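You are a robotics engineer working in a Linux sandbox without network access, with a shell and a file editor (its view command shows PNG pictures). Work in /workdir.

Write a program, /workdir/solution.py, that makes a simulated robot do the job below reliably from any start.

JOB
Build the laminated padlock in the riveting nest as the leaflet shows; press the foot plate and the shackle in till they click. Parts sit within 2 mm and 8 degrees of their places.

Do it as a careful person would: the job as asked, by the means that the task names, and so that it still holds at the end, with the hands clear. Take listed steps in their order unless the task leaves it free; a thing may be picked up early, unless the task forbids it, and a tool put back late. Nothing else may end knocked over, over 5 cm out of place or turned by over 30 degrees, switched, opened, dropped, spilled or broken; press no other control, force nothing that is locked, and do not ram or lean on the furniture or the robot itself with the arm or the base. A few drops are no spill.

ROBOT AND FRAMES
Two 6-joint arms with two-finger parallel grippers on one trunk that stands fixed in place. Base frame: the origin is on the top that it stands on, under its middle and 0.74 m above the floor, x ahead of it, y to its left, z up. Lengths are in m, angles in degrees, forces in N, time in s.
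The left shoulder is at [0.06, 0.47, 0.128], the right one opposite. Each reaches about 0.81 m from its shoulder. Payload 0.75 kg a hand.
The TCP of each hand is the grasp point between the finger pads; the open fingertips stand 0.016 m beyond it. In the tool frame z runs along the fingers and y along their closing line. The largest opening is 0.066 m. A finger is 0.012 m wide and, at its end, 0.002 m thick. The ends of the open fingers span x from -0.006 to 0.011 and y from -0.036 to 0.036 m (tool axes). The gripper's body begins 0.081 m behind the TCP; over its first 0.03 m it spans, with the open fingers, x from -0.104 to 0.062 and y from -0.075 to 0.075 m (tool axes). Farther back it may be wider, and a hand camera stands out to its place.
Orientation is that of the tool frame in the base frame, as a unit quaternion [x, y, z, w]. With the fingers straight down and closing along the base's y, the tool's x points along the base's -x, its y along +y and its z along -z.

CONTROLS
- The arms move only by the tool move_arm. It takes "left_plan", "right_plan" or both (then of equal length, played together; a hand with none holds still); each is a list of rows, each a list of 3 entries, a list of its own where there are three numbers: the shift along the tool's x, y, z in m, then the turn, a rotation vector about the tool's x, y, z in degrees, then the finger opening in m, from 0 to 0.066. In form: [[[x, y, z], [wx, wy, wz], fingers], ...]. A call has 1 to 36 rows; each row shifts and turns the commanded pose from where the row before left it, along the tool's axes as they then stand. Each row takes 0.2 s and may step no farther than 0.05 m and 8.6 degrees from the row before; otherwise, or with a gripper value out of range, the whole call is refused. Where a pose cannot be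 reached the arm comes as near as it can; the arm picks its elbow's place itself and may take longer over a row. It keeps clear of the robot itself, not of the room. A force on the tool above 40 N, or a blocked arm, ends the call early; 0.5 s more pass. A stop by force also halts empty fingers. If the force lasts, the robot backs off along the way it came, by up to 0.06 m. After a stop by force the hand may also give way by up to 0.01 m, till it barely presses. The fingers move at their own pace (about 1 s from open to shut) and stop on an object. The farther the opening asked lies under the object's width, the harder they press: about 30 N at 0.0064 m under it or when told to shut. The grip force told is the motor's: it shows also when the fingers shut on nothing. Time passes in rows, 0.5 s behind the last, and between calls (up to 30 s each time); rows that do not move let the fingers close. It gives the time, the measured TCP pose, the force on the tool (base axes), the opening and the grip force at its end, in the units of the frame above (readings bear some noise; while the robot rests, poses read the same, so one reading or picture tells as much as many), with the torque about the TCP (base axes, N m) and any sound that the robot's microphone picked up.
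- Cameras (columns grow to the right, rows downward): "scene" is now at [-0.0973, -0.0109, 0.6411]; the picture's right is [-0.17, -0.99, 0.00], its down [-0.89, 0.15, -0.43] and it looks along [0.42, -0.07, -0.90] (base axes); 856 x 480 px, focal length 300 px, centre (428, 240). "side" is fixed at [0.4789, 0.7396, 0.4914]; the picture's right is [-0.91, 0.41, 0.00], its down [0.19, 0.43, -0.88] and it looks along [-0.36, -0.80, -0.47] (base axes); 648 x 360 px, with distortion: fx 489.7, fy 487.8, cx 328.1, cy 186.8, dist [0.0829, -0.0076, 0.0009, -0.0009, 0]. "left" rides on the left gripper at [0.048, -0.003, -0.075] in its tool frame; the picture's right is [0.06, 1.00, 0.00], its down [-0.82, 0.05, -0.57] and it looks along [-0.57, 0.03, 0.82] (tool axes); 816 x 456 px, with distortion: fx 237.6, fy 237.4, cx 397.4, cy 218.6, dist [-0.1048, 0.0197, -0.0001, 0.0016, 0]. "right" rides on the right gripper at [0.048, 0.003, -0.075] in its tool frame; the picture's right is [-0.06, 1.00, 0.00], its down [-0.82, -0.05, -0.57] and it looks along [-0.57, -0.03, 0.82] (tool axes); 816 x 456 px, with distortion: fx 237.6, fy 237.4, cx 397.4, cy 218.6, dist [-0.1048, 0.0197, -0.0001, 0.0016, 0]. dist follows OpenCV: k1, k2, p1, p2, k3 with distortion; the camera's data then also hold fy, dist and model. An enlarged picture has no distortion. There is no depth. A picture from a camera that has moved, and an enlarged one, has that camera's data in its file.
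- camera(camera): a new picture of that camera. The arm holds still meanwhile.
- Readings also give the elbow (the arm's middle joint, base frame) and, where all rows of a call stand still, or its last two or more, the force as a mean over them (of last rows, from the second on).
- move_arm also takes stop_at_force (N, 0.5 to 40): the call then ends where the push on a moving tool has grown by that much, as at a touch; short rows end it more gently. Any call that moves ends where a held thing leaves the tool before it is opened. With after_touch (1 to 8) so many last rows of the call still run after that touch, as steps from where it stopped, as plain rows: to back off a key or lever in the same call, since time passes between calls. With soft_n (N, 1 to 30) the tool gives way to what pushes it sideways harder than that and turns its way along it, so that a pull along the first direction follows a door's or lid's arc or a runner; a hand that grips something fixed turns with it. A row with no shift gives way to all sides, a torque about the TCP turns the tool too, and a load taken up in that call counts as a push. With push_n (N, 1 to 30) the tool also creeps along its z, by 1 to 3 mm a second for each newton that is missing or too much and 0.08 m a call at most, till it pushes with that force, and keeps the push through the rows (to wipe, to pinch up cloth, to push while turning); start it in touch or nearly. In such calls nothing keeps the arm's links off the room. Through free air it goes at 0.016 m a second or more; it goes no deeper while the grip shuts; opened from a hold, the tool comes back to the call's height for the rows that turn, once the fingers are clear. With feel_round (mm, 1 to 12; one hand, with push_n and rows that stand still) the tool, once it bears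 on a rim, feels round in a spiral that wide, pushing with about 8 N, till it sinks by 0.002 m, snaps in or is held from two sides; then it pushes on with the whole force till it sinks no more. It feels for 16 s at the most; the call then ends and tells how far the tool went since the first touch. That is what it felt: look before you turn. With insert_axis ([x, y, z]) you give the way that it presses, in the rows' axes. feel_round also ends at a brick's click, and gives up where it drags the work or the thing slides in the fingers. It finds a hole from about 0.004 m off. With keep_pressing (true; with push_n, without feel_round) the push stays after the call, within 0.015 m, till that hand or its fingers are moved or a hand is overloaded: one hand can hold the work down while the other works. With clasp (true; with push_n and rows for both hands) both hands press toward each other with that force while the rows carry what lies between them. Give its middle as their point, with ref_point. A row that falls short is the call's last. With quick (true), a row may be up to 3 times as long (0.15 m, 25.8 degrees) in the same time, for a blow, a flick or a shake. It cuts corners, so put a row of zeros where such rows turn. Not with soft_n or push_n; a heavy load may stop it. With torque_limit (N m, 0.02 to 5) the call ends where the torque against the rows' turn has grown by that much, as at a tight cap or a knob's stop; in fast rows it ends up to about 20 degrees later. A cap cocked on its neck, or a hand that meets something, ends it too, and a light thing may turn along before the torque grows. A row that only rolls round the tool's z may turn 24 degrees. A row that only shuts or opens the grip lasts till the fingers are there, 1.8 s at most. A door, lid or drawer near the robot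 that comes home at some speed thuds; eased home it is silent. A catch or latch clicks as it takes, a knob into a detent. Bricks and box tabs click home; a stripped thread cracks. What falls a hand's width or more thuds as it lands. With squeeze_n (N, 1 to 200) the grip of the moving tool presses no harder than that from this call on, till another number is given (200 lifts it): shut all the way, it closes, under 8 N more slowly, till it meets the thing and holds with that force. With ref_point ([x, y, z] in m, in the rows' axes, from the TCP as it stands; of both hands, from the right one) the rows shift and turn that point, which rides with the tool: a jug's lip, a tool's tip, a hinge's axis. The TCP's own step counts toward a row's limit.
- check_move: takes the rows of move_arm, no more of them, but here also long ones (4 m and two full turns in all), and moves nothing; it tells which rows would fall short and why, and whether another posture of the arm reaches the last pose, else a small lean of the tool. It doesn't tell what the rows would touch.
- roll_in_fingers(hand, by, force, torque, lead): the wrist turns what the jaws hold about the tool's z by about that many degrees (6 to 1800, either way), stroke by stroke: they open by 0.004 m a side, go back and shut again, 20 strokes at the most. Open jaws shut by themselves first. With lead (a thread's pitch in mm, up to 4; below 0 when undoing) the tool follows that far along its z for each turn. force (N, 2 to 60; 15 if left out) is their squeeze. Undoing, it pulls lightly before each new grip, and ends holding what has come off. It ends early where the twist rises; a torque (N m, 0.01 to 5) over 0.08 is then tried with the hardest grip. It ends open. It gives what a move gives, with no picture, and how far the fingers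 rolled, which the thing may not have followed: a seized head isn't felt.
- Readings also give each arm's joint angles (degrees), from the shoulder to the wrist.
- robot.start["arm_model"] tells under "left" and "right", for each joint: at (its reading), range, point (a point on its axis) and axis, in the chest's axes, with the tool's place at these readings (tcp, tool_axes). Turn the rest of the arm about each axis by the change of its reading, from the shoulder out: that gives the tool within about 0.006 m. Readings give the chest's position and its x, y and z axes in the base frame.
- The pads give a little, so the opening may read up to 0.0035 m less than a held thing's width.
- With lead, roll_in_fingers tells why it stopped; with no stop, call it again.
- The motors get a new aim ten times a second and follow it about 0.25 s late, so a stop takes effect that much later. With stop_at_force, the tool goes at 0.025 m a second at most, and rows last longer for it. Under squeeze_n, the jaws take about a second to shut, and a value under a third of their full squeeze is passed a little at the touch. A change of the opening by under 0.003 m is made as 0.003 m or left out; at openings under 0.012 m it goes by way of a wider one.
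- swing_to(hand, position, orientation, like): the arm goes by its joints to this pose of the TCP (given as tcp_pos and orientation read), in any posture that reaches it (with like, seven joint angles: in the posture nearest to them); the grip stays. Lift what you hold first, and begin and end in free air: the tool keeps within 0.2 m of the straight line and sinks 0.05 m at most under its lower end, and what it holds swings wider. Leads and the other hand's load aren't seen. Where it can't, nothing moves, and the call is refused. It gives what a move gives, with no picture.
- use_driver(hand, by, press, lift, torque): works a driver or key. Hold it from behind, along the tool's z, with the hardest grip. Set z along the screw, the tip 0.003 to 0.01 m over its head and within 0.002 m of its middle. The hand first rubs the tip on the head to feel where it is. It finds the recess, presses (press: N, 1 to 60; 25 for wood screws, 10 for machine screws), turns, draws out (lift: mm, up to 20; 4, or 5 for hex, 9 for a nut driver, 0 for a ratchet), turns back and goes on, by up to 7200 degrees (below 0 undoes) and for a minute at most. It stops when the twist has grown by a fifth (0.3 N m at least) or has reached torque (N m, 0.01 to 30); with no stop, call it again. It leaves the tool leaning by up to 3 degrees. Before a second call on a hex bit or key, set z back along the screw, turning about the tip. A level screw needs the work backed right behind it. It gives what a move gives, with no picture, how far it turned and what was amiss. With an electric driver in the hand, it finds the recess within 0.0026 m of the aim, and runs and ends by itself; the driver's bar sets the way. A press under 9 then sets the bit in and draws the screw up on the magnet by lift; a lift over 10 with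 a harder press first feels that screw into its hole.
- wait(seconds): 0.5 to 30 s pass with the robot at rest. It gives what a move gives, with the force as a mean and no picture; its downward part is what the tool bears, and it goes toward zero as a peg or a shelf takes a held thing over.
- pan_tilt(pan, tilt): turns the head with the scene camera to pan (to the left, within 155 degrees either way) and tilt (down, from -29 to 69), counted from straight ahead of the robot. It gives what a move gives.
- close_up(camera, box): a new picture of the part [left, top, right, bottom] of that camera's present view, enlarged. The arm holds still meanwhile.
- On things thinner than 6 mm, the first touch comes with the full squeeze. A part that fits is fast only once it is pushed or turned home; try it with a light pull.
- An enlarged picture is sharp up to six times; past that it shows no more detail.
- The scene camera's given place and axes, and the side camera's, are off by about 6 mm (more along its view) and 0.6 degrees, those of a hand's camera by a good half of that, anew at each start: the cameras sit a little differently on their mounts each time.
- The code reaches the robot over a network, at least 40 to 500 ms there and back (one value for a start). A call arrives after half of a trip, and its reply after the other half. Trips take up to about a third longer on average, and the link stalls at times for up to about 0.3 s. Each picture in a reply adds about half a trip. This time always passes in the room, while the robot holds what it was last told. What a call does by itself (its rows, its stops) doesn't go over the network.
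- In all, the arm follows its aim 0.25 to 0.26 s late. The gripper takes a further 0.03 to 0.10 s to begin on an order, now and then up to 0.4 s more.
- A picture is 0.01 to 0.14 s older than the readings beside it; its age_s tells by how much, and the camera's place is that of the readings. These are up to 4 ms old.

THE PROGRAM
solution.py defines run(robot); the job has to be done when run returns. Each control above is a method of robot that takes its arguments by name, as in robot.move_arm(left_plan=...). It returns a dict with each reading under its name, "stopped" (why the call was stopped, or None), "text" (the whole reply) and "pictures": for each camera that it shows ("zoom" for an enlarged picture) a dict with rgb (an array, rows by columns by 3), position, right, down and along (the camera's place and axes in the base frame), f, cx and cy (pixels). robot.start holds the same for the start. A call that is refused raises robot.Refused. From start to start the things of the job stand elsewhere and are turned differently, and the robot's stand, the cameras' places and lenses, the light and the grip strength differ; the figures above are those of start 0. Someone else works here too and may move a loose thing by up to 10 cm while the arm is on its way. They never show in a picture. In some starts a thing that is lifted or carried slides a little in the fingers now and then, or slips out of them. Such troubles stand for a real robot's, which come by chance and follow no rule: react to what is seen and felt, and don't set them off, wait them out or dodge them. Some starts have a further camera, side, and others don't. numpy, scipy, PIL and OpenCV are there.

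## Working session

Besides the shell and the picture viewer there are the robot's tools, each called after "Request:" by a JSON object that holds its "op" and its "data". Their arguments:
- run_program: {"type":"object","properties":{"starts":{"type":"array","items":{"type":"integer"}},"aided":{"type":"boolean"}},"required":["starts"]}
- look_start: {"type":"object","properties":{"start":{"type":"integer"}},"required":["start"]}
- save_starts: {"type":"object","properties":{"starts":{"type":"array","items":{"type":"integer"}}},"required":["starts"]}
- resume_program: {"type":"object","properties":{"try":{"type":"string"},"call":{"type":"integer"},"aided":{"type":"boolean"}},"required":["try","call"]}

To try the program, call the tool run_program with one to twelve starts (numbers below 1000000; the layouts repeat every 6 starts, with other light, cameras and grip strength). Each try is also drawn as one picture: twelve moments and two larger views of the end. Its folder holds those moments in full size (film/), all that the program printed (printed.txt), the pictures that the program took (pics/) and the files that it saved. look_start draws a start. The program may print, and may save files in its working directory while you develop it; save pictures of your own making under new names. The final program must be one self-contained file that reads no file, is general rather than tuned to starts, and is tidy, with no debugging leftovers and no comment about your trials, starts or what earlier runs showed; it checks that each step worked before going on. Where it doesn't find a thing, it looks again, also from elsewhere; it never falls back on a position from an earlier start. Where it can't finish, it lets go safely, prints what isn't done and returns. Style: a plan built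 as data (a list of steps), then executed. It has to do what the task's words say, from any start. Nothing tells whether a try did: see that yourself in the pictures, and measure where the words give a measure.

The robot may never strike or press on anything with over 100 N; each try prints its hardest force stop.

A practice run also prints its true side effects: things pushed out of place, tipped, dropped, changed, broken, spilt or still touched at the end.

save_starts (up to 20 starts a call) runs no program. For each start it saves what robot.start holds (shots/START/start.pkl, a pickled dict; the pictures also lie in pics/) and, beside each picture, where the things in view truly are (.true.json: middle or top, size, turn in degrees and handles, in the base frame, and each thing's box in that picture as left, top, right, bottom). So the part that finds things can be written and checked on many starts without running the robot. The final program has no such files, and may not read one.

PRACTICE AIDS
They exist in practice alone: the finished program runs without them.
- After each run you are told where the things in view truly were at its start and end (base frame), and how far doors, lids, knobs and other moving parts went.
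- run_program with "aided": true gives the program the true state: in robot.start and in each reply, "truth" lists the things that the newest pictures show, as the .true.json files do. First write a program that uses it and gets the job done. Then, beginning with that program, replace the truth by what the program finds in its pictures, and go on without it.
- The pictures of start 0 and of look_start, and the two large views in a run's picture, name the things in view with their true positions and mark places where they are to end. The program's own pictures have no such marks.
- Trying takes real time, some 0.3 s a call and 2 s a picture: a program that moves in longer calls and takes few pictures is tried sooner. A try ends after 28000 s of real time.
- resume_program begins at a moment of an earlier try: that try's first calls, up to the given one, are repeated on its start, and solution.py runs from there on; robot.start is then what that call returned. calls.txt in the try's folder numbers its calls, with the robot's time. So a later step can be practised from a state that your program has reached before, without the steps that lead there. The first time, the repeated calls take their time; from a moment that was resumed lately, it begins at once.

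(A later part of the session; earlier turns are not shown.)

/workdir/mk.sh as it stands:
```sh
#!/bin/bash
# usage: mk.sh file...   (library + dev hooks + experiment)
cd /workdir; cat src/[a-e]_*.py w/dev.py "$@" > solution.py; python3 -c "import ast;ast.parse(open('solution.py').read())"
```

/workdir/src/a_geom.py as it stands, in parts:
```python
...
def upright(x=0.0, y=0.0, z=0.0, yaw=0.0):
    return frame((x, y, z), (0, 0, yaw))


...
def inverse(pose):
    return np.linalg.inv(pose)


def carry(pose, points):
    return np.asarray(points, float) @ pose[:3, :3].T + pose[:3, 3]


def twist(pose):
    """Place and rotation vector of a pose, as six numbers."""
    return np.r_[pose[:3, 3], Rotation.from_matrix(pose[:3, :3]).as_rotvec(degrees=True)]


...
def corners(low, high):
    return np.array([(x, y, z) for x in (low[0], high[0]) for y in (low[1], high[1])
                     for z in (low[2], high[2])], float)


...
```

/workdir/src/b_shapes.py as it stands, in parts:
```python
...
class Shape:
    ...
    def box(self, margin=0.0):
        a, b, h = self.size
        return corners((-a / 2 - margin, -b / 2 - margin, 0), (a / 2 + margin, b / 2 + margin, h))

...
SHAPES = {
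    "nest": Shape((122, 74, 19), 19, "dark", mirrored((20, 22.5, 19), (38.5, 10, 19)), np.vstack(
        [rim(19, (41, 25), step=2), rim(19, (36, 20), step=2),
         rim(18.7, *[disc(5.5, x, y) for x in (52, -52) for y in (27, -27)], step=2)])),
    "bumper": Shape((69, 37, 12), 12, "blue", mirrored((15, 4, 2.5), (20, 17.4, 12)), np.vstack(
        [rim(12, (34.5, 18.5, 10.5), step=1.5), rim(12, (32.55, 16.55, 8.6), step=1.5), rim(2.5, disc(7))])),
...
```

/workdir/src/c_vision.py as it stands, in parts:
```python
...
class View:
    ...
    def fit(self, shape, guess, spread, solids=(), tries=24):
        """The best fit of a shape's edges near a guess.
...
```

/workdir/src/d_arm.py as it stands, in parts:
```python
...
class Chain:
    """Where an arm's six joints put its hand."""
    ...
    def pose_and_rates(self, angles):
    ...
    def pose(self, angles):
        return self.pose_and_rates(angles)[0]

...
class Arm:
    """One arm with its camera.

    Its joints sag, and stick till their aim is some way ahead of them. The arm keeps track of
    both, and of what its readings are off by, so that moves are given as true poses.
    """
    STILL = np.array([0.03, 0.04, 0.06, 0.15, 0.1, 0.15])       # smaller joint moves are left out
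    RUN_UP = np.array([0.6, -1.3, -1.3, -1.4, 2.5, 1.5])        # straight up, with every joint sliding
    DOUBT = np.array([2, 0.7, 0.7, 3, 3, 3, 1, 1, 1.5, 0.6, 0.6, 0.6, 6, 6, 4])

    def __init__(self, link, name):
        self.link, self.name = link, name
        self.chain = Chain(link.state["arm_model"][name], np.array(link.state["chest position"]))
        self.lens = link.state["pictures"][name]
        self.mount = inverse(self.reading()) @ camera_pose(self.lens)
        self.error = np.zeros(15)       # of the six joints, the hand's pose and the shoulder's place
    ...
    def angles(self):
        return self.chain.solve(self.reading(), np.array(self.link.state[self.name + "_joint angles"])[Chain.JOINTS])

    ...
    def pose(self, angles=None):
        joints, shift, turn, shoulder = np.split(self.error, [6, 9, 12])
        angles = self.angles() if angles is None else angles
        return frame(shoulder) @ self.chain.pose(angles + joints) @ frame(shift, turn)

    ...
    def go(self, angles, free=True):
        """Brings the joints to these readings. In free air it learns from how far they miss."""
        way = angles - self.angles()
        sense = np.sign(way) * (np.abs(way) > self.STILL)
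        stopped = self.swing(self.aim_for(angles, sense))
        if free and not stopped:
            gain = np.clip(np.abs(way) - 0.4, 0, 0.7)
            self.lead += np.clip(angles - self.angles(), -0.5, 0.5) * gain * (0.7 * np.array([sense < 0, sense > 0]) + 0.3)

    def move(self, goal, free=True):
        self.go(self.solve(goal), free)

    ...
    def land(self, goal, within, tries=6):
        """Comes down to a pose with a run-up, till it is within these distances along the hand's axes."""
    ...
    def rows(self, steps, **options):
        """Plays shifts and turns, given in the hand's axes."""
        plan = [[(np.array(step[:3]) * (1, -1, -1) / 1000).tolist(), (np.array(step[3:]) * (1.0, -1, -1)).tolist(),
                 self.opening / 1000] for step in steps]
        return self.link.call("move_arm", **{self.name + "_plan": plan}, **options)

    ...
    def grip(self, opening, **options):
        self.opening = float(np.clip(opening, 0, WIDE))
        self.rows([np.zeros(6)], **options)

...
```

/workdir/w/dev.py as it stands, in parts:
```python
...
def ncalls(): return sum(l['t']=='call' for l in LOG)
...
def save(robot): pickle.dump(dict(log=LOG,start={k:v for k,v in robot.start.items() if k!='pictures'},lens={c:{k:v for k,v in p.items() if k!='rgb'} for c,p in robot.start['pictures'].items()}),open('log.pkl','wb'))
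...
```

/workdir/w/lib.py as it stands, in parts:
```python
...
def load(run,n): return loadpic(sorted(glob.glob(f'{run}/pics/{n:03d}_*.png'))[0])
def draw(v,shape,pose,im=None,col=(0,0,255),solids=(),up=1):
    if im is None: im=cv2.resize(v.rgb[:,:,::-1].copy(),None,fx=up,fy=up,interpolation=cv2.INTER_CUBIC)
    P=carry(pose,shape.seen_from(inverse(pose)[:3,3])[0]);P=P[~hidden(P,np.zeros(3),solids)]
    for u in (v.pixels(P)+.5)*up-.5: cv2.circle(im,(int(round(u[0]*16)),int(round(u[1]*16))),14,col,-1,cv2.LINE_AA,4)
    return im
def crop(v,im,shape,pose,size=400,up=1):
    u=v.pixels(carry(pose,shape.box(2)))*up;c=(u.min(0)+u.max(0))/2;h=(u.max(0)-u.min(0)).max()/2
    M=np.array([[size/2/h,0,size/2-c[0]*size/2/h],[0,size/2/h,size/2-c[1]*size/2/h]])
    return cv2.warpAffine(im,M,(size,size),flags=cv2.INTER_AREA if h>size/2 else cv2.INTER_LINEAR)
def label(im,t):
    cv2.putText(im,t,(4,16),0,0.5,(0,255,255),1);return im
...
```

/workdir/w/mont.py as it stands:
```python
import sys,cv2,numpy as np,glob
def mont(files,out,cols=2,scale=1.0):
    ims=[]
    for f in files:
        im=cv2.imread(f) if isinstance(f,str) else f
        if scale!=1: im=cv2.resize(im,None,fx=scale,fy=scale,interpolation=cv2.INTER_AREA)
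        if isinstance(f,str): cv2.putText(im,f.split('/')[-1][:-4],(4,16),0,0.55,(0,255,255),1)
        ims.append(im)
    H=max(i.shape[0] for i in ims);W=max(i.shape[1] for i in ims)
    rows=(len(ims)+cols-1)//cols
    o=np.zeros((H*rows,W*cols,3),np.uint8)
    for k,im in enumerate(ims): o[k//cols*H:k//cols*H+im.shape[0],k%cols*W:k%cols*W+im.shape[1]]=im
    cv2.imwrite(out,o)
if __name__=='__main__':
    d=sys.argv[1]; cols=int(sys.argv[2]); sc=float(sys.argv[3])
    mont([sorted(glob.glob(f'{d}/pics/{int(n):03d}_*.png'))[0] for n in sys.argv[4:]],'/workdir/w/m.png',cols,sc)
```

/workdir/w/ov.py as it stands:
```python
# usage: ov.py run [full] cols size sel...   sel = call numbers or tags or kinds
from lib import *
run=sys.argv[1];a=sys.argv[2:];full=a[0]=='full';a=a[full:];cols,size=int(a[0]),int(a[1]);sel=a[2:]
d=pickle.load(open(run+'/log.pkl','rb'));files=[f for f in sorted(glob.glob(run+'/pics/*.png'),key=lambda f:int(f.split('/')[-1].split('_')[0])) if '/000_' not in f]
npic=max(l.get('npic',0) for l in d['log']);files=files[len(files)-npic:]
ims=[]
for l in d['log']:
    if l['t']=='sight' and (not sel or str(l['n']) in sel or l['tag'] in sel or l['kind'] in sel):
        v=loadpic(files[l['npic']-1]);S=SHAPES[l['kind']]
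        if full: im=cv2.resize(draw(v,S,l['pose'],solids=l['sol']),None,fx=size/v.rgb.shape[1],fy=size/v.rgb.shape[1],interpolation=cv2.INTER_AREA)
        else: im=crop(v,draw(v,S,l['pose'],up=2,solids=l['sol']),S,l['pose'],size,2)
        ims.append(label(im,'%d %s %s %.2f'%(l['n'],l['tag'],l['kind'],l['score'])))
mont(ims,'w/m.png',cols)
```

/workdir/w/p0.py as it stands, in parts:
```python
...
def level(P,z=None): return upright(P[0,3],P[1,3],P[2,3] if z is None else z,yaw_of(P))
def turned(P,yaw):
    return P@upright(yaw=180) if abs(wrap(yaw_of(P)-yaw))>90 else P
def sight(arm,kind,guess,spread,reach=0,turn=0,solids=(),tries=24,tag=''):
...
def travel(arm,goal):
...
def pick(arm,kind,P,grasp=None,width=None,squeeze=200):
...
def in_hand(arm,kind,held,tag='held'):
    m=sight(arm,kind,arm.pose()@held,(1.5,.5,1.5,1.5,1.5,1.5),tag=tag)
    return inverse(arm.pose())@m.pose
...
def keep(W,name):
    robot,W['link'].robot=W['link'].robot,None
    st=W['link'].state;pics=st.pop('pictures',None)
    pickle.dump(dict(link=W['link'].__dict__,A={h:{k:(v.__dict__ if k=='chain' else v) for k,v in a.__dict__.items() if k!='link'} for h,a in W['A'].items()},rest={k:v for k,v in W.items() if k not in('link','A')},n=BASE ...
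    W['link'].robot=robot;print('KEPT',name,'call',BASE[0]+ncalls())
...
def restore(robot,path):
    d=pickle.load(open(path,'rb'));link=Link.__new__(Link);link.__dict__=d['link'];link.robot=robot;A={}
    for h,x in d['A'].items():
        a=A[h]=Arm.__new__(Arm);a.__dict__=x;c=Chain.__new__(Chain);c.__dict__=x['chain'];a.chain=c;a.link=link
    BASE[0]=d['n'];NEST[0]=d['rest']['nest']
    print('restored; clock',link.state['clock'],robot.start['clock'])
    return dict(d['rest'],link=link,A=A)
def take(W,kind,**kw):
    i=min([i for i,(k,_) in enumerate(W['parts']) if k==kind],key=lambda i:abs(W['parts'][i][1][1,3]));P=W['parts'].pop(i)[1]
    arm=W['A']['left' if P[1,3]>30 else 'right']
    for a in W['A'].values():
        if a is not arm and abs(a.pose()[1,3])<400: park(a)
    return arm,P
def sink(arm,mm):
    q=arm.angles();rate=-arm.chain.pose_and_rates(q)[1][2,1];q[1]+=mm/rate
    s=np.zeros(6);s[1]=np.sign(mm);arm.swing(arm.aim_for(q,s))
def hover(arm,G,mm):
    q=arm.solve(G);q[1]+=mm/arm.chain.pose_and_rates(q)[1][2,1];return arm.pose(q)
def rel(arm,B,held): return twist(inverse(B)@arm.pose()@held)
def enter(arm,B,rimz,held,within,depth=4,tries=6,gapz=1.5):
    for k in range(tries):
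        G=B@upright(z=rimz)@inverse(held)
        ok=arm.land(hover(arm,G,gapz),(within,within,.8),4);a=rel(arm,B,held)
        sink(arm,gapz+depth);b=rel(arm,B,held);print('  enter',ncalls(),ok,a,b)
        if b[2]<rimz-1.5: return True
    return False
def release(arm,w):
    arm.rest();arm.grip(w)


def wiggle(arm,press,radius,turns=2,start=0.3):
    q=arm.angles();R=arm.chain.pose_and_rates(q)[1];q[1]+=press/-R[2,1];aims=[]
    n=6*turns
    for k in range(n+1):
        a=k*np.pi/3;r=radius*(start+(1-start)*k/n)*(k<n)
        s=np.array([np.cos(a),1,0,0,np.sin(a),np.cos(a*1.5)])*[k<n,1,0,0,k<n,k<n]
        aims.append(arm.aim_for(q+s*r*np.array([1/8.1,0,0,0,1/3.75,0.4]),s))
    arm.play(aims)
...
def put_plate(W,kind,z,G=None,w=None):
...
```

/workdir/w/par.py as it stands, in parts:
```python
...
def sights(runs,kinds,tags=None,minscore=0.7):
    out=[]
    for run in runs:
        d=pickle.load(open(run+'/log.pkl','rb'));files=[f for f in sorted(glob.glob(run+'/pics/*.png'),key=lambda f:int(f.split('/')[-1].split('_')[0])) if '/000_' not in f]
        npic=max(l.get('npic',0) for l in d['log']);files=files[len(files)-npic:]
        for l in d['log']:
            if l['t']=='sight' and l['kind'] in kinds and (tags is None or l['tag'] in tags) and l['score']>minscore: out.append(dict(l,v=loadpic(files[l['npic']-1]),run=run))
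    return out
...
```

Request:
{"op": "resume_program", "data": {"try": "runs/022_start0", "call": 228, "aided": true}}

```text
start 0: the program ran to its end; ended at 385 s after 97 calls; force stops 0; side effects: pad cam is still touched; picture: runs/023_start0/film.png
truly, at the start (base frame, m): padlock bumper middle [0.198, 0.227, 0.006], turned 78.0 degrees; bore plate middle [0.025, -0.305, 0.02], turned 175.0 degrees; bore plate middle [0.034, -0.244, 0.02], turned 170.0 degrees; bore plate middle [0.043, -0.182, 0.02], turned 173.0 degrees; bore plate middle [0.052, -0.121, 0.02], turned 169.0 degrees; latch plate middle [0.26, -0.254, 0.02], turned -167.0 degrees; latch plate middle [0.25, -0.193, 0.02], turned -172.0 degrees; latch plate middle [0.24, -0.132, 0.02], turned -169.0 degrees; shackle plate middle [0.229, -0.071, 0.02], turned -173.0 degrees; shackle plate middle [0.219, -0.01, 0.02], turned -167.0 degrees; padlock core middle [0.198, 0.064, 0.011], turned 108.0 degrees; padlock cam middle [0.106, 0.221, 0.006], turned 103.0 degrees; locking dog middle [0.159, 0.305, 0.006], turned 73.0 degrees; locking dog middle [0.028, 0.297, 0.006], turned 61.0 degrees; riveted foot plate middle [0.304, 0.237, 0.022], turned 111.0 degrees; padlock shackle middle [0.025, 0.144, 0.043], turned 77.0 degrees
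truly, at the end (base frame, m): padlock bumper middle [0.105, 0.005, 0.02], turned 90.0 degrees; bore plate middle [0.105, 0.006, 0.035], turned -90.0 degrees; bore plate middle [0.105, 0.006, 0.031], turned -90.0 degrees; bore plate middle [0.106, 0.006, 0.027], turned -90.0 degrees; bore plate middle [0.105, 0.006, 0.023], turned -90.0 degrees; latch plate middle [0.26, -0.254, 0.02], turned -167.0 degrees; latch plate middle [0.25, -0.193, 0.02], turned -172.0 degrees; latch plate middle [0.105, 0.006, 0.039], turned -90.0 degrees; shackle plate middle [0.229, -0.071, 0.02], turned -173.0 degrees; shackle plate middle [0.219, -0.01, 0.02], turned -167.0 degrees; padlock core middle [0.106, 0.006, 0.031], turned 90.0 degrees; padlock cam middle [0.105, 0.005, 0.058], turned 90.0 degrees; locking dog middle [0.159, 0.305, 0.006], turned 73.0 degrees; locking dog middle [0.028, 0.297, 0.006], turned 61.0 degrees; riveted foot plate middle [0.105, 0.005, 0.038], turned 90.0 degrees; padlock shackle middle [0.025, 0.144, 0.043], turned 77.0 degrees
-2.1185947541219363
  8 far latch plate 0.90 [ 1.24  0.03  0.66  0.07 -0.15 -0.37]
  10 near latch plate 0.90 [-0.1   0.12  0.28  0.02 -0.3  -0.04]
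  landed False [-0.02  0.16  0.59  0.02  0.1   0.04]
  gripped 30.8 29.3 [ 0.37  0.72  0.3   0.13  0.1  -0.07]
  23 held latch plate 0.85 [ 0.12  0.06 -0.47 -0.01  0.03 -0.2 ]
held [-0.25  0.06 -1.07 -0.13 -0.06 -0.13]
  24 target nest 0.89 [-0.01 -0.06 -0.59 -0.    0.02  0.03]
  enter 27 True [-0.41 -0.11 61.92  0.17  0.11  0.01] [ 0.31  0.39 54.81 -0.17 -0.72  0.03]
   37.0 [-0.31  0.21 36.96 -0.08  0.11 -0.25]
  32 placed latch plate 0.80 [-0.32  0.37  0.43 -0.33 -0.08 -0.28]
[np.float64(20.0), np.float64(35.0), np.float64(31.0), np.float64(27.0), np.float64(23.0), np.float64(39.0), np.float64(31.0), np.float64(38.0)]
[('padlock bumper', array([105.,   5.,  20.]), 90.0, 0), ('bore plate', array([106.,   5.,  35.]), -90.0, 0), ('bore plate', array([106.,   5.,  31.]), -90.0, 0), ('bore plate', array([106.,   5.,  27.]), -90.0, 0), ('bore plate', array([105.,   5.,  23.]), -90.0, 0), ('latch plate', array([105.,   5.,  39.]), -90.0, 0), ('padlock core', array([106.,   5.,  31.]), 90.0, 0), ('riveted foot plate', array([105.,   5.,  38.]), 90.0, 0)]
KEPT latch1 call 260
  37 target latch plate 0.80 [ 0.14 -0.72  1.5   0.25  0.17  0.01]
  40 far cam 0.87 [-0.17  2.18 -0.42  0.1   0.02 -0.68]
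  42 near cam 0.87 [ 0.27 -1.01 -0.32  0.   -0.03  1.62]
  landed True [ 0.16  0.43  0.13  0.06 -0.18  0.12]
  gripped 9.0 29.9 [-0.92 -0.46  0.06 -0.14  0.08 -0.05]
  51 held cam 0.93 [-0.3  -0.04 -0.78 -0.48 -0.82  0.01]
held [ 0.62 -0.04 -6.34 -0.34 -0.9   0.06]
  52 target latch plate 0.74 [-0.87  0.38  0.5   0.    0.03 -0.05]
KEPT camhold call 280
land 1.2 0 True [ 1.04 -0.24  6.54 -0.03  0.34 -0.36]
   sunk [ 0.85 -0.03  4.28 -0.1   0.27 -0.22]
  56 held cam 0.90 [ 0.02  0.   -0.05  0.37 -0.33  0.16]
land 0 1.0 False [-0.41  2.38  6.34 -0.03  0.37 -0.19]
   sunk [ 0.06  1.99  4.    0.22  0.11 -0.2 ]
  67 held cam 0.92 [-0.06 -0.01 -0.16  0.4  -0.24 -0.  ]
land 0 -0.6 True [-0.68 -0.64  6.51  0.13  0.18  0.16]
   sunk [ 0.73 -0.14 -0.75  0.32 -0.46  0.26]
  78 held cam 0.88 [-0.24 -0.06 -0.72  0.06 -1.36  0.11]
land -0.6 0 True [-0.92 -0.27  6.49 -0.2   0.36 -0.01]
   sunk [-0.01 -0.28 -0.28 -0.   -0.3  -0.06]
  85 held cam 0.92 [-0.07 -0.03 -0.18  0.14 -0.2   0.24]
land 0 0 False [ 0.04 -0.25  6.38 -0.03  0.03  0.16]
   sunk [ 0.75  0.06 -1.09  0.16 -0.62  0.1 ]
  96 held cam 0.90 [-0.05 -0.03 -0.16  0.25 -0.27  0.15]
```

```bash
cd /workdir && cat > w/t14.py <<'E'
from lib import *
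L=[]
for run in sys.argv[1:]:
    d=pickle.load(open(run+'/log.pkl','rb'))
    L+=[l for l in d['log'] if l['t']=='move']
D=[l for l in L if np.abs(l['goal']-l['q0']+Arm.RUN_UP).max()<0.8 and l['free']]
print(len(D))
st=pickle.load(open('runs/018_start0/state_cal.pkl','rb'))
for h in('left','right'):
    ch=Chain.__new__(Chain);ch.__dict__=st['A'][h]['chain']
    E=[l for l in D if l['arm']==h and l['goal'][1]>20 and l['goal'][0]>75]
    if len(E)<4: continue
    M=np.array([l['miss'] for l in E]);Q=np.array([l['q']-l['aim'] for l in E]);C=np.array([ch.pose_and_rates(l['goal'])[1]@(l['q']-l['aim']) for l in E])
    print(h,len(E),'miss sd',M.std(0),'mean',M.mean(0));print(' q-aim',Q.mean(0),Q.std(0));print(' cart(q-aim) sd',C.std(0));print(np.corrcoef(Q.T))
    print(np.c_[C[:,:3],M[:,:3]][-16:])
E
python3 w/t14.py runs/019_start0 runs/023_start0; python3 w/ov.py runs/023_start0 full 2 800 37 51 52 85
```

```text
39
left 33 miss sd [0.37 0.45 0.36 0.15 0.15 0.15] mean [-0.01  0.19 -0.02 -0.    0.   -0.03]
 q-aim [ 0.14  0.26  0.02 -0.26  0.23  0.14] [0.08 0.09 0.14 0.16 0.18 0.14]
 cart(q-aim) sd [0.29 0.28 0.45 0.14 0.13 0.11]
[[ 1.    0.16 -0.26 -0.88  0.26  0.62]
 [ 0.16  1.   -0.78 -0.29  0.76  0.24]
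 [-0.26 -0.78  1.    0.44 -0.93 -0.33]
 [-0.88 -0.29  0.44  1.   -0.46 -0.7 ]
 [ 0.26  0.76 -0.93 -0.46  1.    0.38]
 [ 0.62  0.24 -0.33 -0.7   0.38  1.  ]]
[[-0.07  1.31 -2.79  0.12 -0.04 -0.17]
 [-0.19  1.4  -1.79  0.29 -0.19  0.07]
 [-0.53  0.89 -1.79 -0.38  0.16 -0.06]
 [-0.14  0.58 -2.11 -0.39 -0.03 -0.36]
 [-0.49  1.26 -2.33  0.53  0.15 -0.26]
 [-1.19  1.21 -2.27  0.05  1.42 -0.15]
 [-0.5   0.93 -1.76 -0.43  0.47  0.56]
 [-0.81  1.36 -1.83  0.37  1.31  0.  ]
 [-0.62  1.05 -1.62 -0.29  0.94  0.33]
 [ 0.09  0.91 -1.59 -0.24 -0.02  0.02]
 [-0.04  1.35 -1.97  0.48 -0.14 -0.33]
 [-0.05  1.47 -1.87  0.13 -0.2   0.01]
 [-0.45  1.48 -2.09 -0.27  0.54  0.02]
 [ 0.04  1.32 -1.99 -0.15  0.57  0.02]
 [-0.52  0.94 -1.5  -0.21  0.68  0.35]
 [-0.42  1.51 -1.64  0.46 -0.2  -0.1 ]]
```

View /workdir/w/m.png

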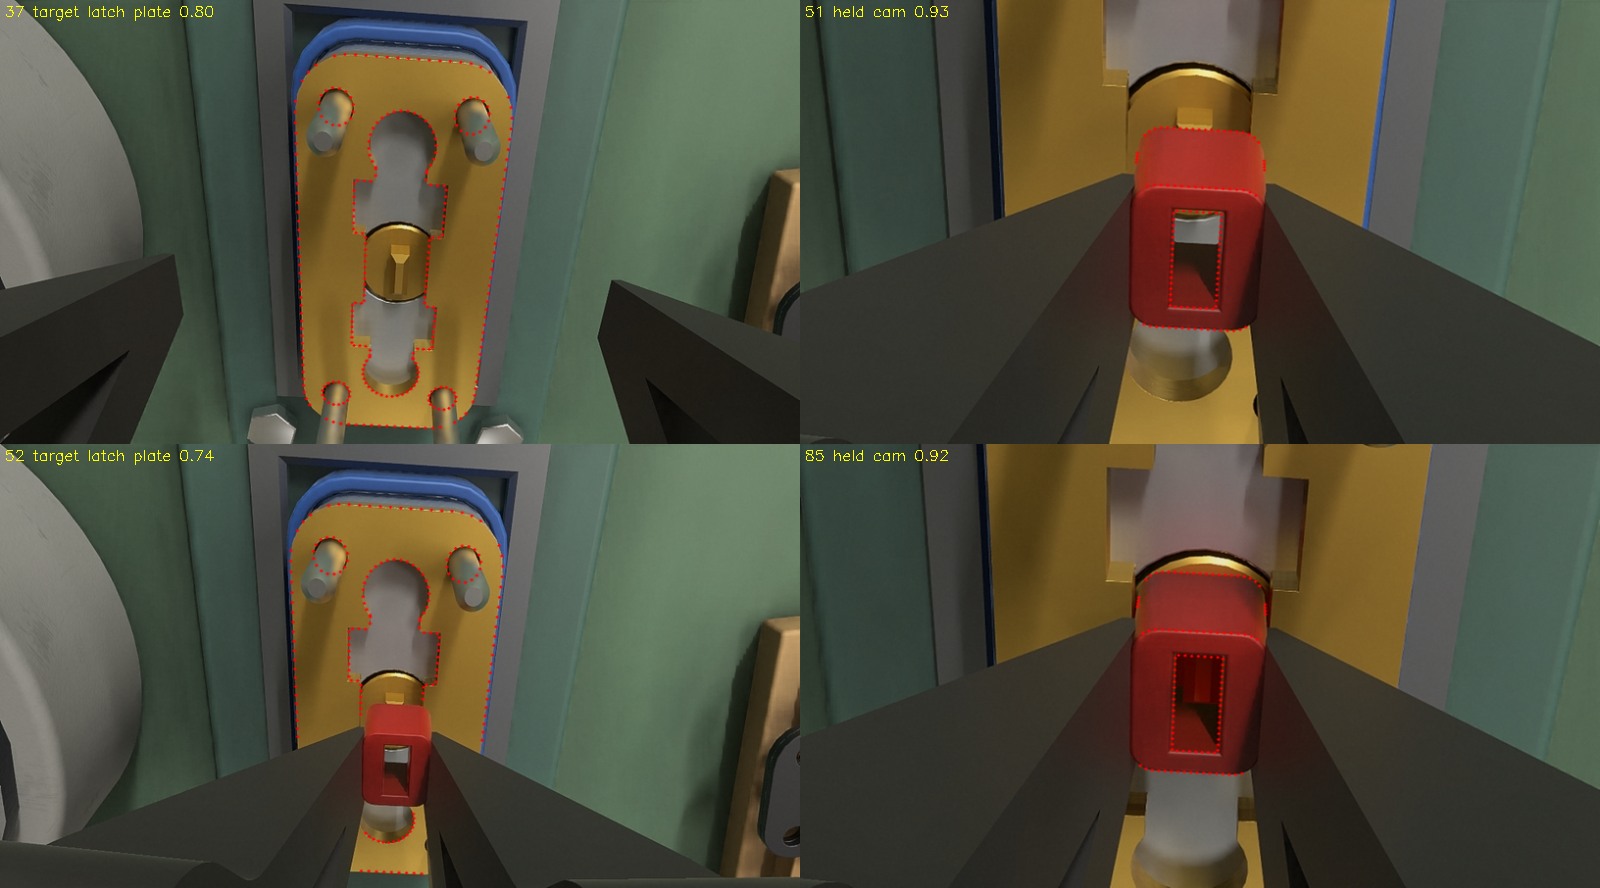

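```bash
cd /workdir && python3 - <<'E'
s=open('src/d_arm.py').read()
s=s.replace('''            gain = np.clip(np.abs(way) - 0.4, 0, 0.7)
            self.lead += np.clip(angles - self.angles(), -0.5, 0.5) * gain * (0.7 * np.array([sense < 0, sense > 0]) + 0.3)
''','''            miss = np.clip(angles - self.angles(), -0.5, 0.5) * (np.abs(way) > 0.3)
            self.lead += 0.4 * miss * np.array([sense < 0, sense > 0])
''').replace("RUN_UP = np.array([0.6, -1.3, -1.3, -1.4, 2.5, 1.5]) ","RUN_UP = np.array([0.7, -1.3, -1.3, -1.6, 2.5, 1.5]) ")
open('src/d_arm.py','w').write(s)
E
cat > w/e19.py <<'E'
def run(robot):
    W=restore(robot,'/workdir/runs/023_start0/state_camhold.pkl');A=W['A'];B,held=W['B'],W['held'];arm=A['left']
    try:
        enter(arm,B,4,held,.35,gapz=2.5)
        release(arm,25);arm.move(B@upright(z=30));arm.grip(66)
        arm.move(B@upright(10,0,12))
        B=level(sight(arm,'latch plate',B,(1,1,2,1,1,1),tag='target').pose)
        sight(arm,'cam',B,(1,1,3,1,1,2),tag='placed')
        keep(W,'cam')
        arm,P=take(W,'dog');held=pick(arm,'dog',P)
        T=B@upright(x=10.4)
        travel(arm,T);arm.move(T@upright(z=14)@inverse(held))
        held=in_hand(arm,'dog',held);print('held',twist(held))
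        B2=sight(arm,'latch plate',B,(.5,.5,.5,.3,.3,.5),solids=[carry(arm.pose()@held,SHAPES['dog'].box(.5)),carry(B,SHAPES['cam'].box(.5))],tag='target').pose
        W['B'],W['held']=B2,held;T=B2@upright(x=10.4)
        keep(W,'doghold')
        for k,(dx,dy) in enumerate(((0,0),(0,0),(0,0),(.5,.5),(.5,-.5),(0,.7),(.8,0),(0,0),(.5,.5),(.5,-.5),(0,.7))):
            G=T@upright(dx,dy,4)@inverse(held);H=hover(arm,G,1.5)
            ok=arm.land(H,(.35,.35,.7),3);a=rel(arm,T,held)
            sink(arm,4.5);b=rel(arm,T,held);print(ncalls(),'land',dx,dy,a[:3],b[:3])
            if k<4: in_hand(arm,'dog',held)
            if b[2]>2.5 and k<7:
                for r in(1,2,3):
                    wiggle(arm,2,r);b=rel(arm,T,held);print('   wiggle',r,b)
                    if b[2]<2.5: break
            elif b[2]>2.5:
                r=arm.rows([np.zeros(6)]*2,push_n=8,feel_round=3);print('   feel',rel(arm,T,held),r['stopped'],[x for x in r['text'].split('\n') if not x.startswith(('left','right','chest','head'))])
            arm.move(T@upright(z=14)@inverse(held),False)
            if k in(3,6,10): held=in_hand(arm,'dog',held)
    finally: save(robot)
E
./mk.sh w/p0.py w/e19.py
```

```text
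(no output)
```

Request:
{"op": "resume_program", "data": {"try": "runs/023_start0", "call": 280, "aided": true}}

```text
start 0: the program ran to its end; ended at 455 s after 109 calls; force stops 0; side effects: pad dog1 is still touched; picture: runs/024_start0/film.png
truly, at the start (base frame, m): padlock bumper middle [0.198, 0.227, 0.006], turned 78.0 degrees; bore plate middle [0.025, -0.305, 0.02], turned 175.0 degrees; bore plate middle [0.034, -0.244, 0.02], turned 170.0 degrees; bore plate middle [0.043, -0.182, 0.02], turned 173.0 degrees; bore plate middle [0.052, -0.121, 0.02], turned 169.0 degrees; latch plate middle [0.26, -0.254, 0.02], turned -167.0 degrees; latch plate middle [0.25, -0.193, 0.02], turned -172.0 degrees; latch plate middle [0.24, -0.132, 0.02], turned -169.0 degrees; shackle plate middle [0.229, -0.071, 0.02], turned -173.0 degrees; shackle plate middle [0.219, -0.01, 0.02], turned -167.0 degrees; padlock core middle [0.198, 0.064, 0.011], turned 108.0 degrees; padlock cam middle [0.106, 0.221, 0.006], turned 103.0 degrees; locking dog middle [0.159, 0.305, 0.006], turned 73.0 degrees; locking dog middle [0.028, 0.297, 0.006], turned 61.0 degrees; riveted foot plate middle [0.304, 0.237, 0.022], turned 111.0 degrees; padlock shackle middle [0.025, 0.144, 0.043], turned 77.0 degrees
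truly, at the end (base frame, m): padlock bumper middle [0.105, 0.005, 0.02], turned 90.0 degrees; bore plate middle [0.105, 0.006, 0.035], turned -90.0 degrees; latch plate middle [0.26, -0.254, 0.02], turned -167.0 degrees; latch plate middle [0.25, -0.193, 0.02], turned -172.0 degrees; latch plate middle [0.105, 0.006, 0.039], turned -90.0 degrees; shackle plate middle [0.229, -0.071, 0.02], turned -173.0 degrees; padlock core middle [0.106, 0.005, 0.031], turned 90.0 degrees; padlock cam middle [0.105, 0.005, 0.042], turned 90.0 degrees; locking dog middle [0.159, 0.305, 0.006], turned 73.0 degrees; locking dog middle [0.105, 0.016, 0.058], turned 90.0 degrees; riveted foot plate middle [0.105, 0.005, 0.038], turned 90.0 degrees; padlock shackle middle [0.025, 0.144, 0.043], turned 77.0 degrees; shackle stand middle [0.025, 0.144, 0.012], turned 77.0 degrees; long plate rest middle [0.24, -0.132, 0.009], turned 100.0 degrees; short plate rest middle [0.039, -0.213, 0.009], turned 82.0 degrees; padlock leaflet middle [-0.182, -0.072, 0.133], turned 97.0 degrees
restored; clock 338.5 339.4
  enter 9 True [-0.25 -0.21  6.21 -0.12 -0.05 -0.08] [ 1.07  0.17 -0.66  0.08 -0.71 -0.21]
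  15 target latch plate 0.80 [ 0.15  0.02 -0.31  0.16  0.01  0.14]
  16 placed cam 0.89 [ 0.38 -0.05  0.13 -0.06 -0.61 -0.06]
KEPT cam call 296
  20 far dog 0.82 [-1.39  1.93 -0.48 -0.02 -0.07 -0.25]
  22 near dog 0.71 [ 0.97 -0.51 -0.55 -0.01  0.08 -0.01]
  landed True [-0.33  0.23  0.41  0.04 -0.05 -0.24]
  gripped 12.9 30.1 [ 0.01  0.45 -0.19  0.05 -0.05 -0.25]
  32 held dog 0.97 [-0.18 -0.04 -0.92 -0.01 -0.65 -0.01]
held [-0.19 -0.04 -6.23 -0.06 -0.6   0.24]
  33 target latch plate 0.80 [-0.04 -0.15  0.57  0.02  0.13  0.01]
KEPT doghold call 313
40 land 0 0 [-0.11  0.71  5.17] [-0.23  0.55  1.53]
  41 held dog 0.99 [-0.17 -0.03 -0.44 -0.03 -0.3  -0.06]
47 land 0 0 [-0.2  -0.24  5.4 ] [ 0.36  0.19 -0.03]
  48 held dog 0.88 [-0.22 -0.   -0.47 -0.04 -0.11 -0.08]
52 land 0 0 [-0.61 -0.24  5.24] [ 0.68 -0.2   0.04]
  53 held dog 0.87 [-0.23  0.   -0.49 -0.02 -0.1  -0.07]
61 land 0.5 0.5 [0.35 0.87 5.58] [0.73 0.95 2.37]
  62 held dog 0.98 [-0.14  0.01 -0.37 -0.02 -0.27 -0.03]
  64 held dog 0.99 [-0.14 -0.03 -0.36  0.02 -0.25  0.02]
67 land 0.5 -0.5 [ 0.2  -0.57  5.16] [ 0.58 -0.48  1.95]
73 land 0 0.7 [-0.46  0.74  6.1 ] [0.35 0.9  0.82]
81 land 0.8 0 [ 0.9  -0.41  5.3 ] [ 0.01 -0.24  2.6 ]
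   wiggle 1 [ 0.36 -0.17 -1.34 -0.08 -0.29  0.1 ]
  84 held dog 0.99 [-0.05 -0.02 -0.07 -0.01 -0.04 -0.01]
89 land 0 0 [-0.18 -0.37  5.69] [ 0.34 -0.11  0.71]
97 land 0.5 0.5 [0.1  0.28 5.57] [0.19 0.49 1.25]
103 land 0.5 -0.5 [-0.09 -0.85  5.24] [ 0.41 -0.59  0.46]
107 land 0 0.7 [-0.35  0.73  5.05] [0.46 0.53 0.6 ]
  109 held dog 0.97 [-0.03 -0.02 -0.09  0.01 -0.    0.02]
```

```bash
cd /workdir
cat > w/e20.py <<'E'
def seat(arm,T,held,low):
    arm.move(T@upright(z=low)@inverse(held),False);print('  seat',rel(arm,T,held))
def run(robot):
    W=restore(robot,'/workdir/runs/024_start0/state_doghold.pkl');A=W['A'];B,held=W['B'],W['held'];arm=A['left']
    try:
        T=B@upright(x=10.4)
        enter(arm,T,4,held,.45);release(arm,26);arm.move(T@upright(z=30));arm.grip(66)
        sight(arm,'dog',T,(1,1,3,1,1,2),tag='placed')
        arm,P=take(W,'dog');held=pick(arm,'dog',P,upright(2,0,5.5))
        T=B@upright(x=-10.4)
        travel(arm,T);arm.move(T@upright(z=16)@inverse(held))
        held=in_hand(arm,'dog',held);print('held',twist(held))
        B=sight(arm,'latch plate',B,(.5,.5,.5,.3,.3,.5),solids=[carry(arm.pose()@held,SHAPES['dog'].box(.5)),carry(B,corners((-6.5,-7.5,0),(15,7.5,11.5)))],tag='target').pose
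        T=B@upright(x=-10.4)
        enter(arm,T,4,held,.45);release(arm,26);arm.move(T@upright(2,0,30));arm.grip(66)
        sight(arm,'dog',T,(1,1,3,1,1,2),tag='placed')
        keep(W,'dogs')
        put_plate(W,'latch plate',40.5);put_plate(W,'latch plate',44.5)
        put_plate(W,'shackle plate',48.5);put_plate(W,'shackle plate',52.5)
        keep(W,'plates')
        arm,P=take(W,'shackle');N=turned(W['nest'],90*arm.side)
        held=pick(arm,'shackle',P,upright(0,0,62))
        print(twist(held))
        arm.move(arm.pose()@upright(z=30),False);arm.move(level(arm.pose(),150))
        travel(arm,N@upright(z=150))
        held=in_hand(arm,'shackle',held);print('held',twist(held))
        sight(arm,'shackle plate',N@upright(z=52.5),(1,1,2,.5,.5,1),tag='target')
        W['held']=held
        keep(W,'shhold')
    finally: save(robot)
E
./mk.sh w/p0.py w/e20.py
```

```text
(no output)
```

Request:
{"op": "resume_program", "data": {"try": "runs/024_start0", "call": 313, "aided": true}}

```text
start 0: the program ran to its end; ended at 608 s after 181 calls; force stops 0; side effects: pad shackle is still touched; picture: runs/025_start0/film.png
truly, at the start (base frame, m): padlock bumper middle [0.198, 0.227, 0.006], turned 78.0 degrees; bore plate middle [0.025, -0.305, 0.02], turned 175.0 degrees; bore plate middle [0.034, -0.244, 0.02], turned 170.0 degrees; bore plate middle [0.043, -0.182, 0.02], turned 173.0 degrees; bore plate middle [0.052, -0.121, 0.02], turned 169.0 degrees; latch plate middle [0.26, -0.254, 0.02], turned -167.0 degrees; latch plate middle [0.25, -0.193, 0.02], turned -172.0 degrees; latch plate middle [0.24, -0.132, 0.02], turned -169.0 degrees; shackle plate middle [0.229, -0.071, 0.02], turned -173.0 degrees; shackle plate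 middle [0.219, -0.01, 0.02], turned -167.0 degrees; padlock core middle [0.198, 0.064, 0.011], turned 108.0 degrees; padlock cam middle [0.106, 0.221, 0.006], turned 103.0 degrees; locking dog middle [0.159, 0.305, 0.006], turned 73.0 degrees; locking dog middle [0.028, 0.297, 0.006], turned 61.0 degrees; riveted foot plate middle [0.304, 0.237, 0.022], turned 111.0 degrees; padlock shackle middle [0.025, 0.144, 0.043], turned 77.0 degrees
truly, at the end (base frame, m): padlock bumper middle [0.105, 0.005, 0.02], turned 90.0 degrees; bore plate middle [0.105, 0.005, 0.034], turned -90.0 degrees; bore plate middle [0.105, 0.005, 0.03], turned -90.0 degrees; bore plate middle [0.105, 0.005, 0.026], turned -90.0 degrees; bore plate middle [0.105, 0.005, 0.022], turned -90.0 degrees; latch plate middle [0.105, 0.006, 0.053], turned -90.0 degrees; latch plate middle [0.106, 0.006, 0.049], turned -90.0 degrees; latch plate middle [0.105, 0.005, 0.038], turned -90.0 degrees; shackle plate middle [0.105, 0.006, 0.061], turned -90.0 degrees; shackle plate middle [0.105, 0.006, 0.057], turned -90.0 degrees; padlock core middle [0.105, 0.005, 0.031], turned 90.0 degrees; padlock cam middle [0.106, 0.005, 0.043], turned 90.0 degrees; locking dog middle [0.105, -0.005, 0.042], turned 90.0 degrees; locking dog middle [0.105, 0.016, 0.042], turned 90.0 degrees; riveted foot plate middle [0.105, 0.005, 0.038], turned 90.0 degrees; padlock shackle middle [0.103, 0.009, 0.124], turned 90.0 degrees
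1   0.06 -0.02]
  wiggled 1 [-0.59  0.17 54.49 -0.1  -0.11 -0.03]
  wiggled 2 [-0.61  0.43 54.43  0.06 -0.11  0.13]
  wiggled 3 [-0.61  0.44 54.33  0.06 -0.11  0.29]
  120 placed shackle plate 0.45 [-1.27 -0.04 -0.79 -0.2  -1.82  0.3 ]
[np.float64(20.0), np.float64(34.0), np.float64(30.0), np.float64(26.0), np.float64(22.0), np.float64(53.0), np.float64(49.0), np.float64(38.0), np.float64(57.0), np.float64(31.0), np.float64(43.0), np.float64(42.0), np.float64(42.0), np.float64(38.0)]
  123 far shackle plate 0.82 [ 0.53  0.02 -0.64 -0.05 -0.09 -0.39]
  125 near shackle plate 0.77 [ 0.21  0.39  0.03 -0.02 -0.18 -0.  ]
  landed True [ 0.34 -0.18  0.28 -0.01  0.24 -0.  ]
  gripped 30.8 30.1 [ 0.16 -0.16 -0.62 -0.    0.24  0.12]
  134 held shackle plate 0.86 [-0.05  0.09 -0.39 -0.16  0.24  0.06]
held [-0.21  0.09 -0.07 -0.15  0.   -0.07]
  135 target nest 0.86 [-0.15 -0.07 -0.49  0.    0.05  0.02]
  enter 138 True [ 0.11 -0.18 61.66 -0.05 -0.01  0.33] [-0.37  0.01 58.98  0.02 -0.09  0.26]
  enter 141 True [-0.6  -0.47 61.38  0.19  0.26 -0.23] [-0.62 -0.43 58.96  0.03  0.09 -0.21]
  enter 144 True [-0.18 -0.14 61.22 -0.05  0.32 -0.06] [-0.19 -0.17 58.93 -0.14  0.08 -0.05]
  enter 147 True [ 0.01  0.05 61.78  0.19  0.24  0.1 ] [ 0.42 -0.11 58.95 -0.06 -0.02  0.36]
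  enter 150 True [-0.23  0.58 61.74 -0.05  0.15  0.09] [-0.04  0.25 58.84 -0.14 -0.09  0.1 ]
  enter 153 True [ 0.16  0.04 61.41 -0.14  0.24 -0.15] [-0.06 -0.1  59.02 -0.22 -0.   -0.22]
   53.0 [-1.37 -0.35 58.9   0.34  0.41  0.29]
  wiggled 1 [-1.56 -0.31 59.12  0.43  0.33  0.36]
  wiggled 2 [-1.75 -0.18 59.15  0.51  0.25  0.36]
  wiggled 3 [-1.59 -0.04 59.09  0.6   0.01  0.26]
  161 placed shackle plate 0.43 [-0.03  0.78  1.48  0.48 -0.12  0.05]
[np.float64(20.0), np.float64(34.0), np.float64(30.0), np.float64(26.0), np.float64(22.0), np.float64(53.0), np.float64(49.0), np.float64(38.0), np.float64(61.0), np.float64(57.0), np.float64(31.0), np.float64(43.0), np.float64(42.0), np.float64(42.0), np.float64(38.0)]
KEPT plates call 474
  166 far shackle 0.77 [-0.27  1.22 -0.53 -0.02  0.18  0.03]
  168 near shackle 0.43 [-3.03 -0.29 -0.06  0.1   0.11  0.63]
  landed True [-0.06  0.01 -0.05  0.08  0.06 -0.2 ]
  gripped 9.0 30.1 [-0.14 -0.09 -0.45  0.09  0.05 -0.21]
[  0.2    0.   -61.55  -0.09  -0.05   0.21]
  180 held shackle 0.51 [ 0.99  0.18 -0.18  0.46  0.57  0.49]
held [  1.19   0.19 -61.73   0.38   0.52   0.69]
  181 target shackle plate 0.42 [ 0.18  0.45  2.39 -0.01  0.04 -0.09]
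KEPT shhold call 494
```

```bash
cd /workdir && head -48 runs/025_start0/printed.txt | grep -v ' far \| near \|landed\|np.float' | cut -c1-150; python3 w/ov.py runs/025_start0 full 3 630 11 37 60 166 168 180
```

```text
restored; clock 375.5 376.4
  enter 9 False [ 0.17 -0.76  4.46  0.04  0.1  -0.18] [ 0.57 -0.58 -1.02  0.14 -0.3  -0.06]
  14 placed dog 0.80 [ 0.6   0.27 -1.16 -0.17 -0.65 -0.09]
  gripped 12.9 30.1 [-0.04  0.61 -0.34  0.06 -0.01  0.04]
  28 held dog 0.98 [-0.    0.03 -1.36 -0.06 -0.77  0.02]
held [-1.96 -0.59 -6.53 -0.12 -0.76 -0.01]
  29 target latch plate 0.86 [-0.39  0.39  0.05 -0.   -0.02 -0.16]
  enter 32 True [-0.12  0.27  5.28 -0.19  0.08 -0.16] [-0.46 -0.49  2.44 -0.01  0.07 -0.11]
  37 placed dog 0.76 [ 0.17  0.08 -1.81 -0.08 -0.49 -0.22]
KEPT dogs call 350
  gripped 30.8 30.2 [ 0.49 -0.35 -0.39 -0.23 -0.02  0.04]
  52 held latch plate 0.86 [-0.22  0.07 -0.92 -0.34 -0.02 -0.05]
held [-0.71  0.07 -0.83 -0.12  0.01 -0.09]
  53 target nest 0.89 [-0.22  0.09 -0.67 -0.01  0.02  0.04]
  enter 56 True [ 0.28 -0.5  61.3   0.03  0.2   0.21] [ 0.83 -0.13 54.84 -0.06 -0.53  0.07]
   41.0 [-0.52  0.53 46.6   0.06  0.28  0.18]
  wiggled 1 [-0.71  0.56 46.52  0.15  0.2   0.18]
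  wiggled 2 [-0.81  0.56 46.72  0.15  0.2   0.18]
  wiggled 3 [-0.79  0.63 46.67  0.31  0.04  0.17]
  64 placed latch plate 0.68 [-0.49 -0.    5.79  1.79 -0.18 -0.05]
  gripped 30.8 30.0 [-0.11  0.95 -0.09  0.15 -0.05  0.06]
  80 held latch plate 0.87 [ 0.06  0.05 -0.7  -0.24  0.03 -0.06]
held [ 0.17  0.05 -0.91 -0.38  0.07 -0.13]
  81 target nest 0.85 [-0.09 -0.46 -0.15  0.01  0.03  0.08]
  enter 86 True [-0.05  0.3  61.26 -0.08  0.31 -0.04] [ 0.59  0.36 53.91 -0.18 -0.43 -0.01]
   45.0 [-0.67  0.51 49.99 -0.03  0.07 -0.03]
  wiggled 1 [-0.87  0.61 50.09 -0.03  0.06  0.04]
  wiggled 2 [-0.86  0.74 50.11  0.05 -0.02  0.04]
  wiggled 3 [-0.86  1.04 50.01  0.05 -0.02  0.04]
  94 placed latch plate 0.48 [-0.92  0.38  2.1   0.01 -1.2   0.07]
  gripped 30.8 30.1 [-0.63 -0.   -0.65 -0.09  0.19 -0.13]
  108 held shackle plate 0.82 [ 0.81  0.07 -0.41 -0.19  0.17 -0.13]
held [ 1.44  0.08 -0.06 -0.1  -0.02 -0.01]
  109 target nest 0.88 [-0.13 -0.05 -0.06 -0.    0.04  0.07]
```

```bash
cd /workdir && grep -n 'placed' runs/025_start0/printed.txt | cut -c1-60
```

```text
3:  14 placed dog 0.80 [ 0.6   0.27 -1.16 -0.17 -0.65 -0.09]
12:  37 placed dog 0.76 [ 0.17  0.08 -1.81 -0.08 -0.49 -0.22
26:  64 placed latch plate 0.68 [-0.49 -0.    5.79  1.79 -0.
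40:  94 placed latch plate 0.48 [-0.92  0.38  2.1   0.01 -1.
54:  120 placed shackle plate 0.45 [-1.27 -0.04 -0.79 -0.2  
73:  161 placed shackle plate 0.43 [-0.03  0.78  1.48  0.48 
```

```bash
cd /workdir && python3 w/ov.py runs/025_start0 full 3 630 29 37 64 166 168 180
```

```text
(no output)
```

View /workdir/w/m.png

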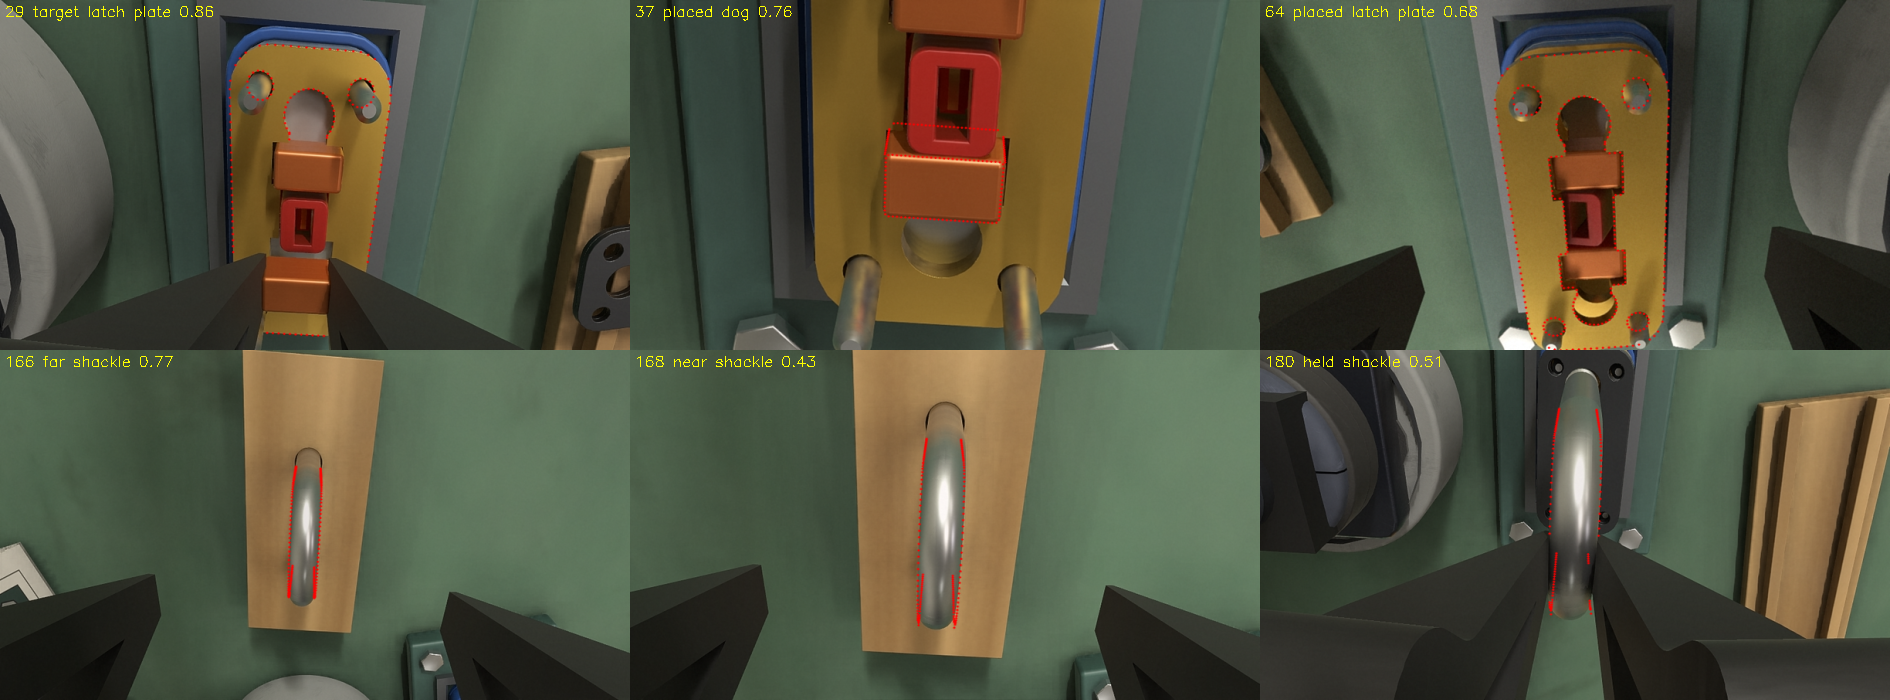

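```bash
cd /workdir && cat > w/t15.py <<'E'
from par import *
O=[o for o in sights(['runs/024_start0'],['latch plate','cam'],['target','placed'],0)]+[o for o in sights(['runs/025_start0'],['latch plate','dog'],['target','placed'],0) if o['n']<40]
ims=[]
for o in O:
    v=o['v'];g=o['pose']
    if o['kind']=='dog': g=g@upright(x=-10.4 if o['n']<20 else 10.4,z=1)
    L=v.fit(SHAPES['latch plate'],g,(1,1,1.5,.5,.5,.5),o['sol'])
    C=v.fit(SHAPES['cam'],L.pose,(.7,.7,.7,4,4,3),o['sol'],40)
    print(o['run'],o['n'],'%.2f %.2f'%(L.score,C.score),twist(inverse(L.pose)@C.pose),'top',carry(inverse(L.pose)@C.pose,(0,0,11)))
    S=Shape((30,16,11),0,'',[],None)
    ims.append(label(crop(v,draw(v,SHAPES['cam'],C.pose,up=2),S,L.pose,600,2),str(o['n'])))
mont(ims,'w/m.png',3)
E
python3 w/t15.py
```

```text
runs/024_start0 15 0.80 0.84 [ 0.29 -0.05 -0.1  -0.6  -0.4   0.17] top [ 0.22  0.06 10.9 ]
runs/024_start0 16 0.85 0.90 [ 0.4  -0.   -0.22 -0.17 -0.45 -0.04] top [ 0.32  0.03 10.78]
runs/024_start0 33 0.83 0.91 [ 0.2   0.02 -0.08 -0.24  0.47  0.11] top [ 0.3   0.07 10.92]
runs/025_start0 14 0.78 0.80 [-0.19  0.09  0.28  1.3  -1.43 -0.08] top [-0.47 -0.16 11.27]
runs/025_start0 29 0.87 0.00 [-0. -0. -0.  0.  0. -0.] top [-0. -0. 11.]
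runs/025_start0 37 0.77 0.77 [-0.39 -0.32  0.63  0.23  0.96 -0.24] top [-0.21 -0.36 11.63]
```

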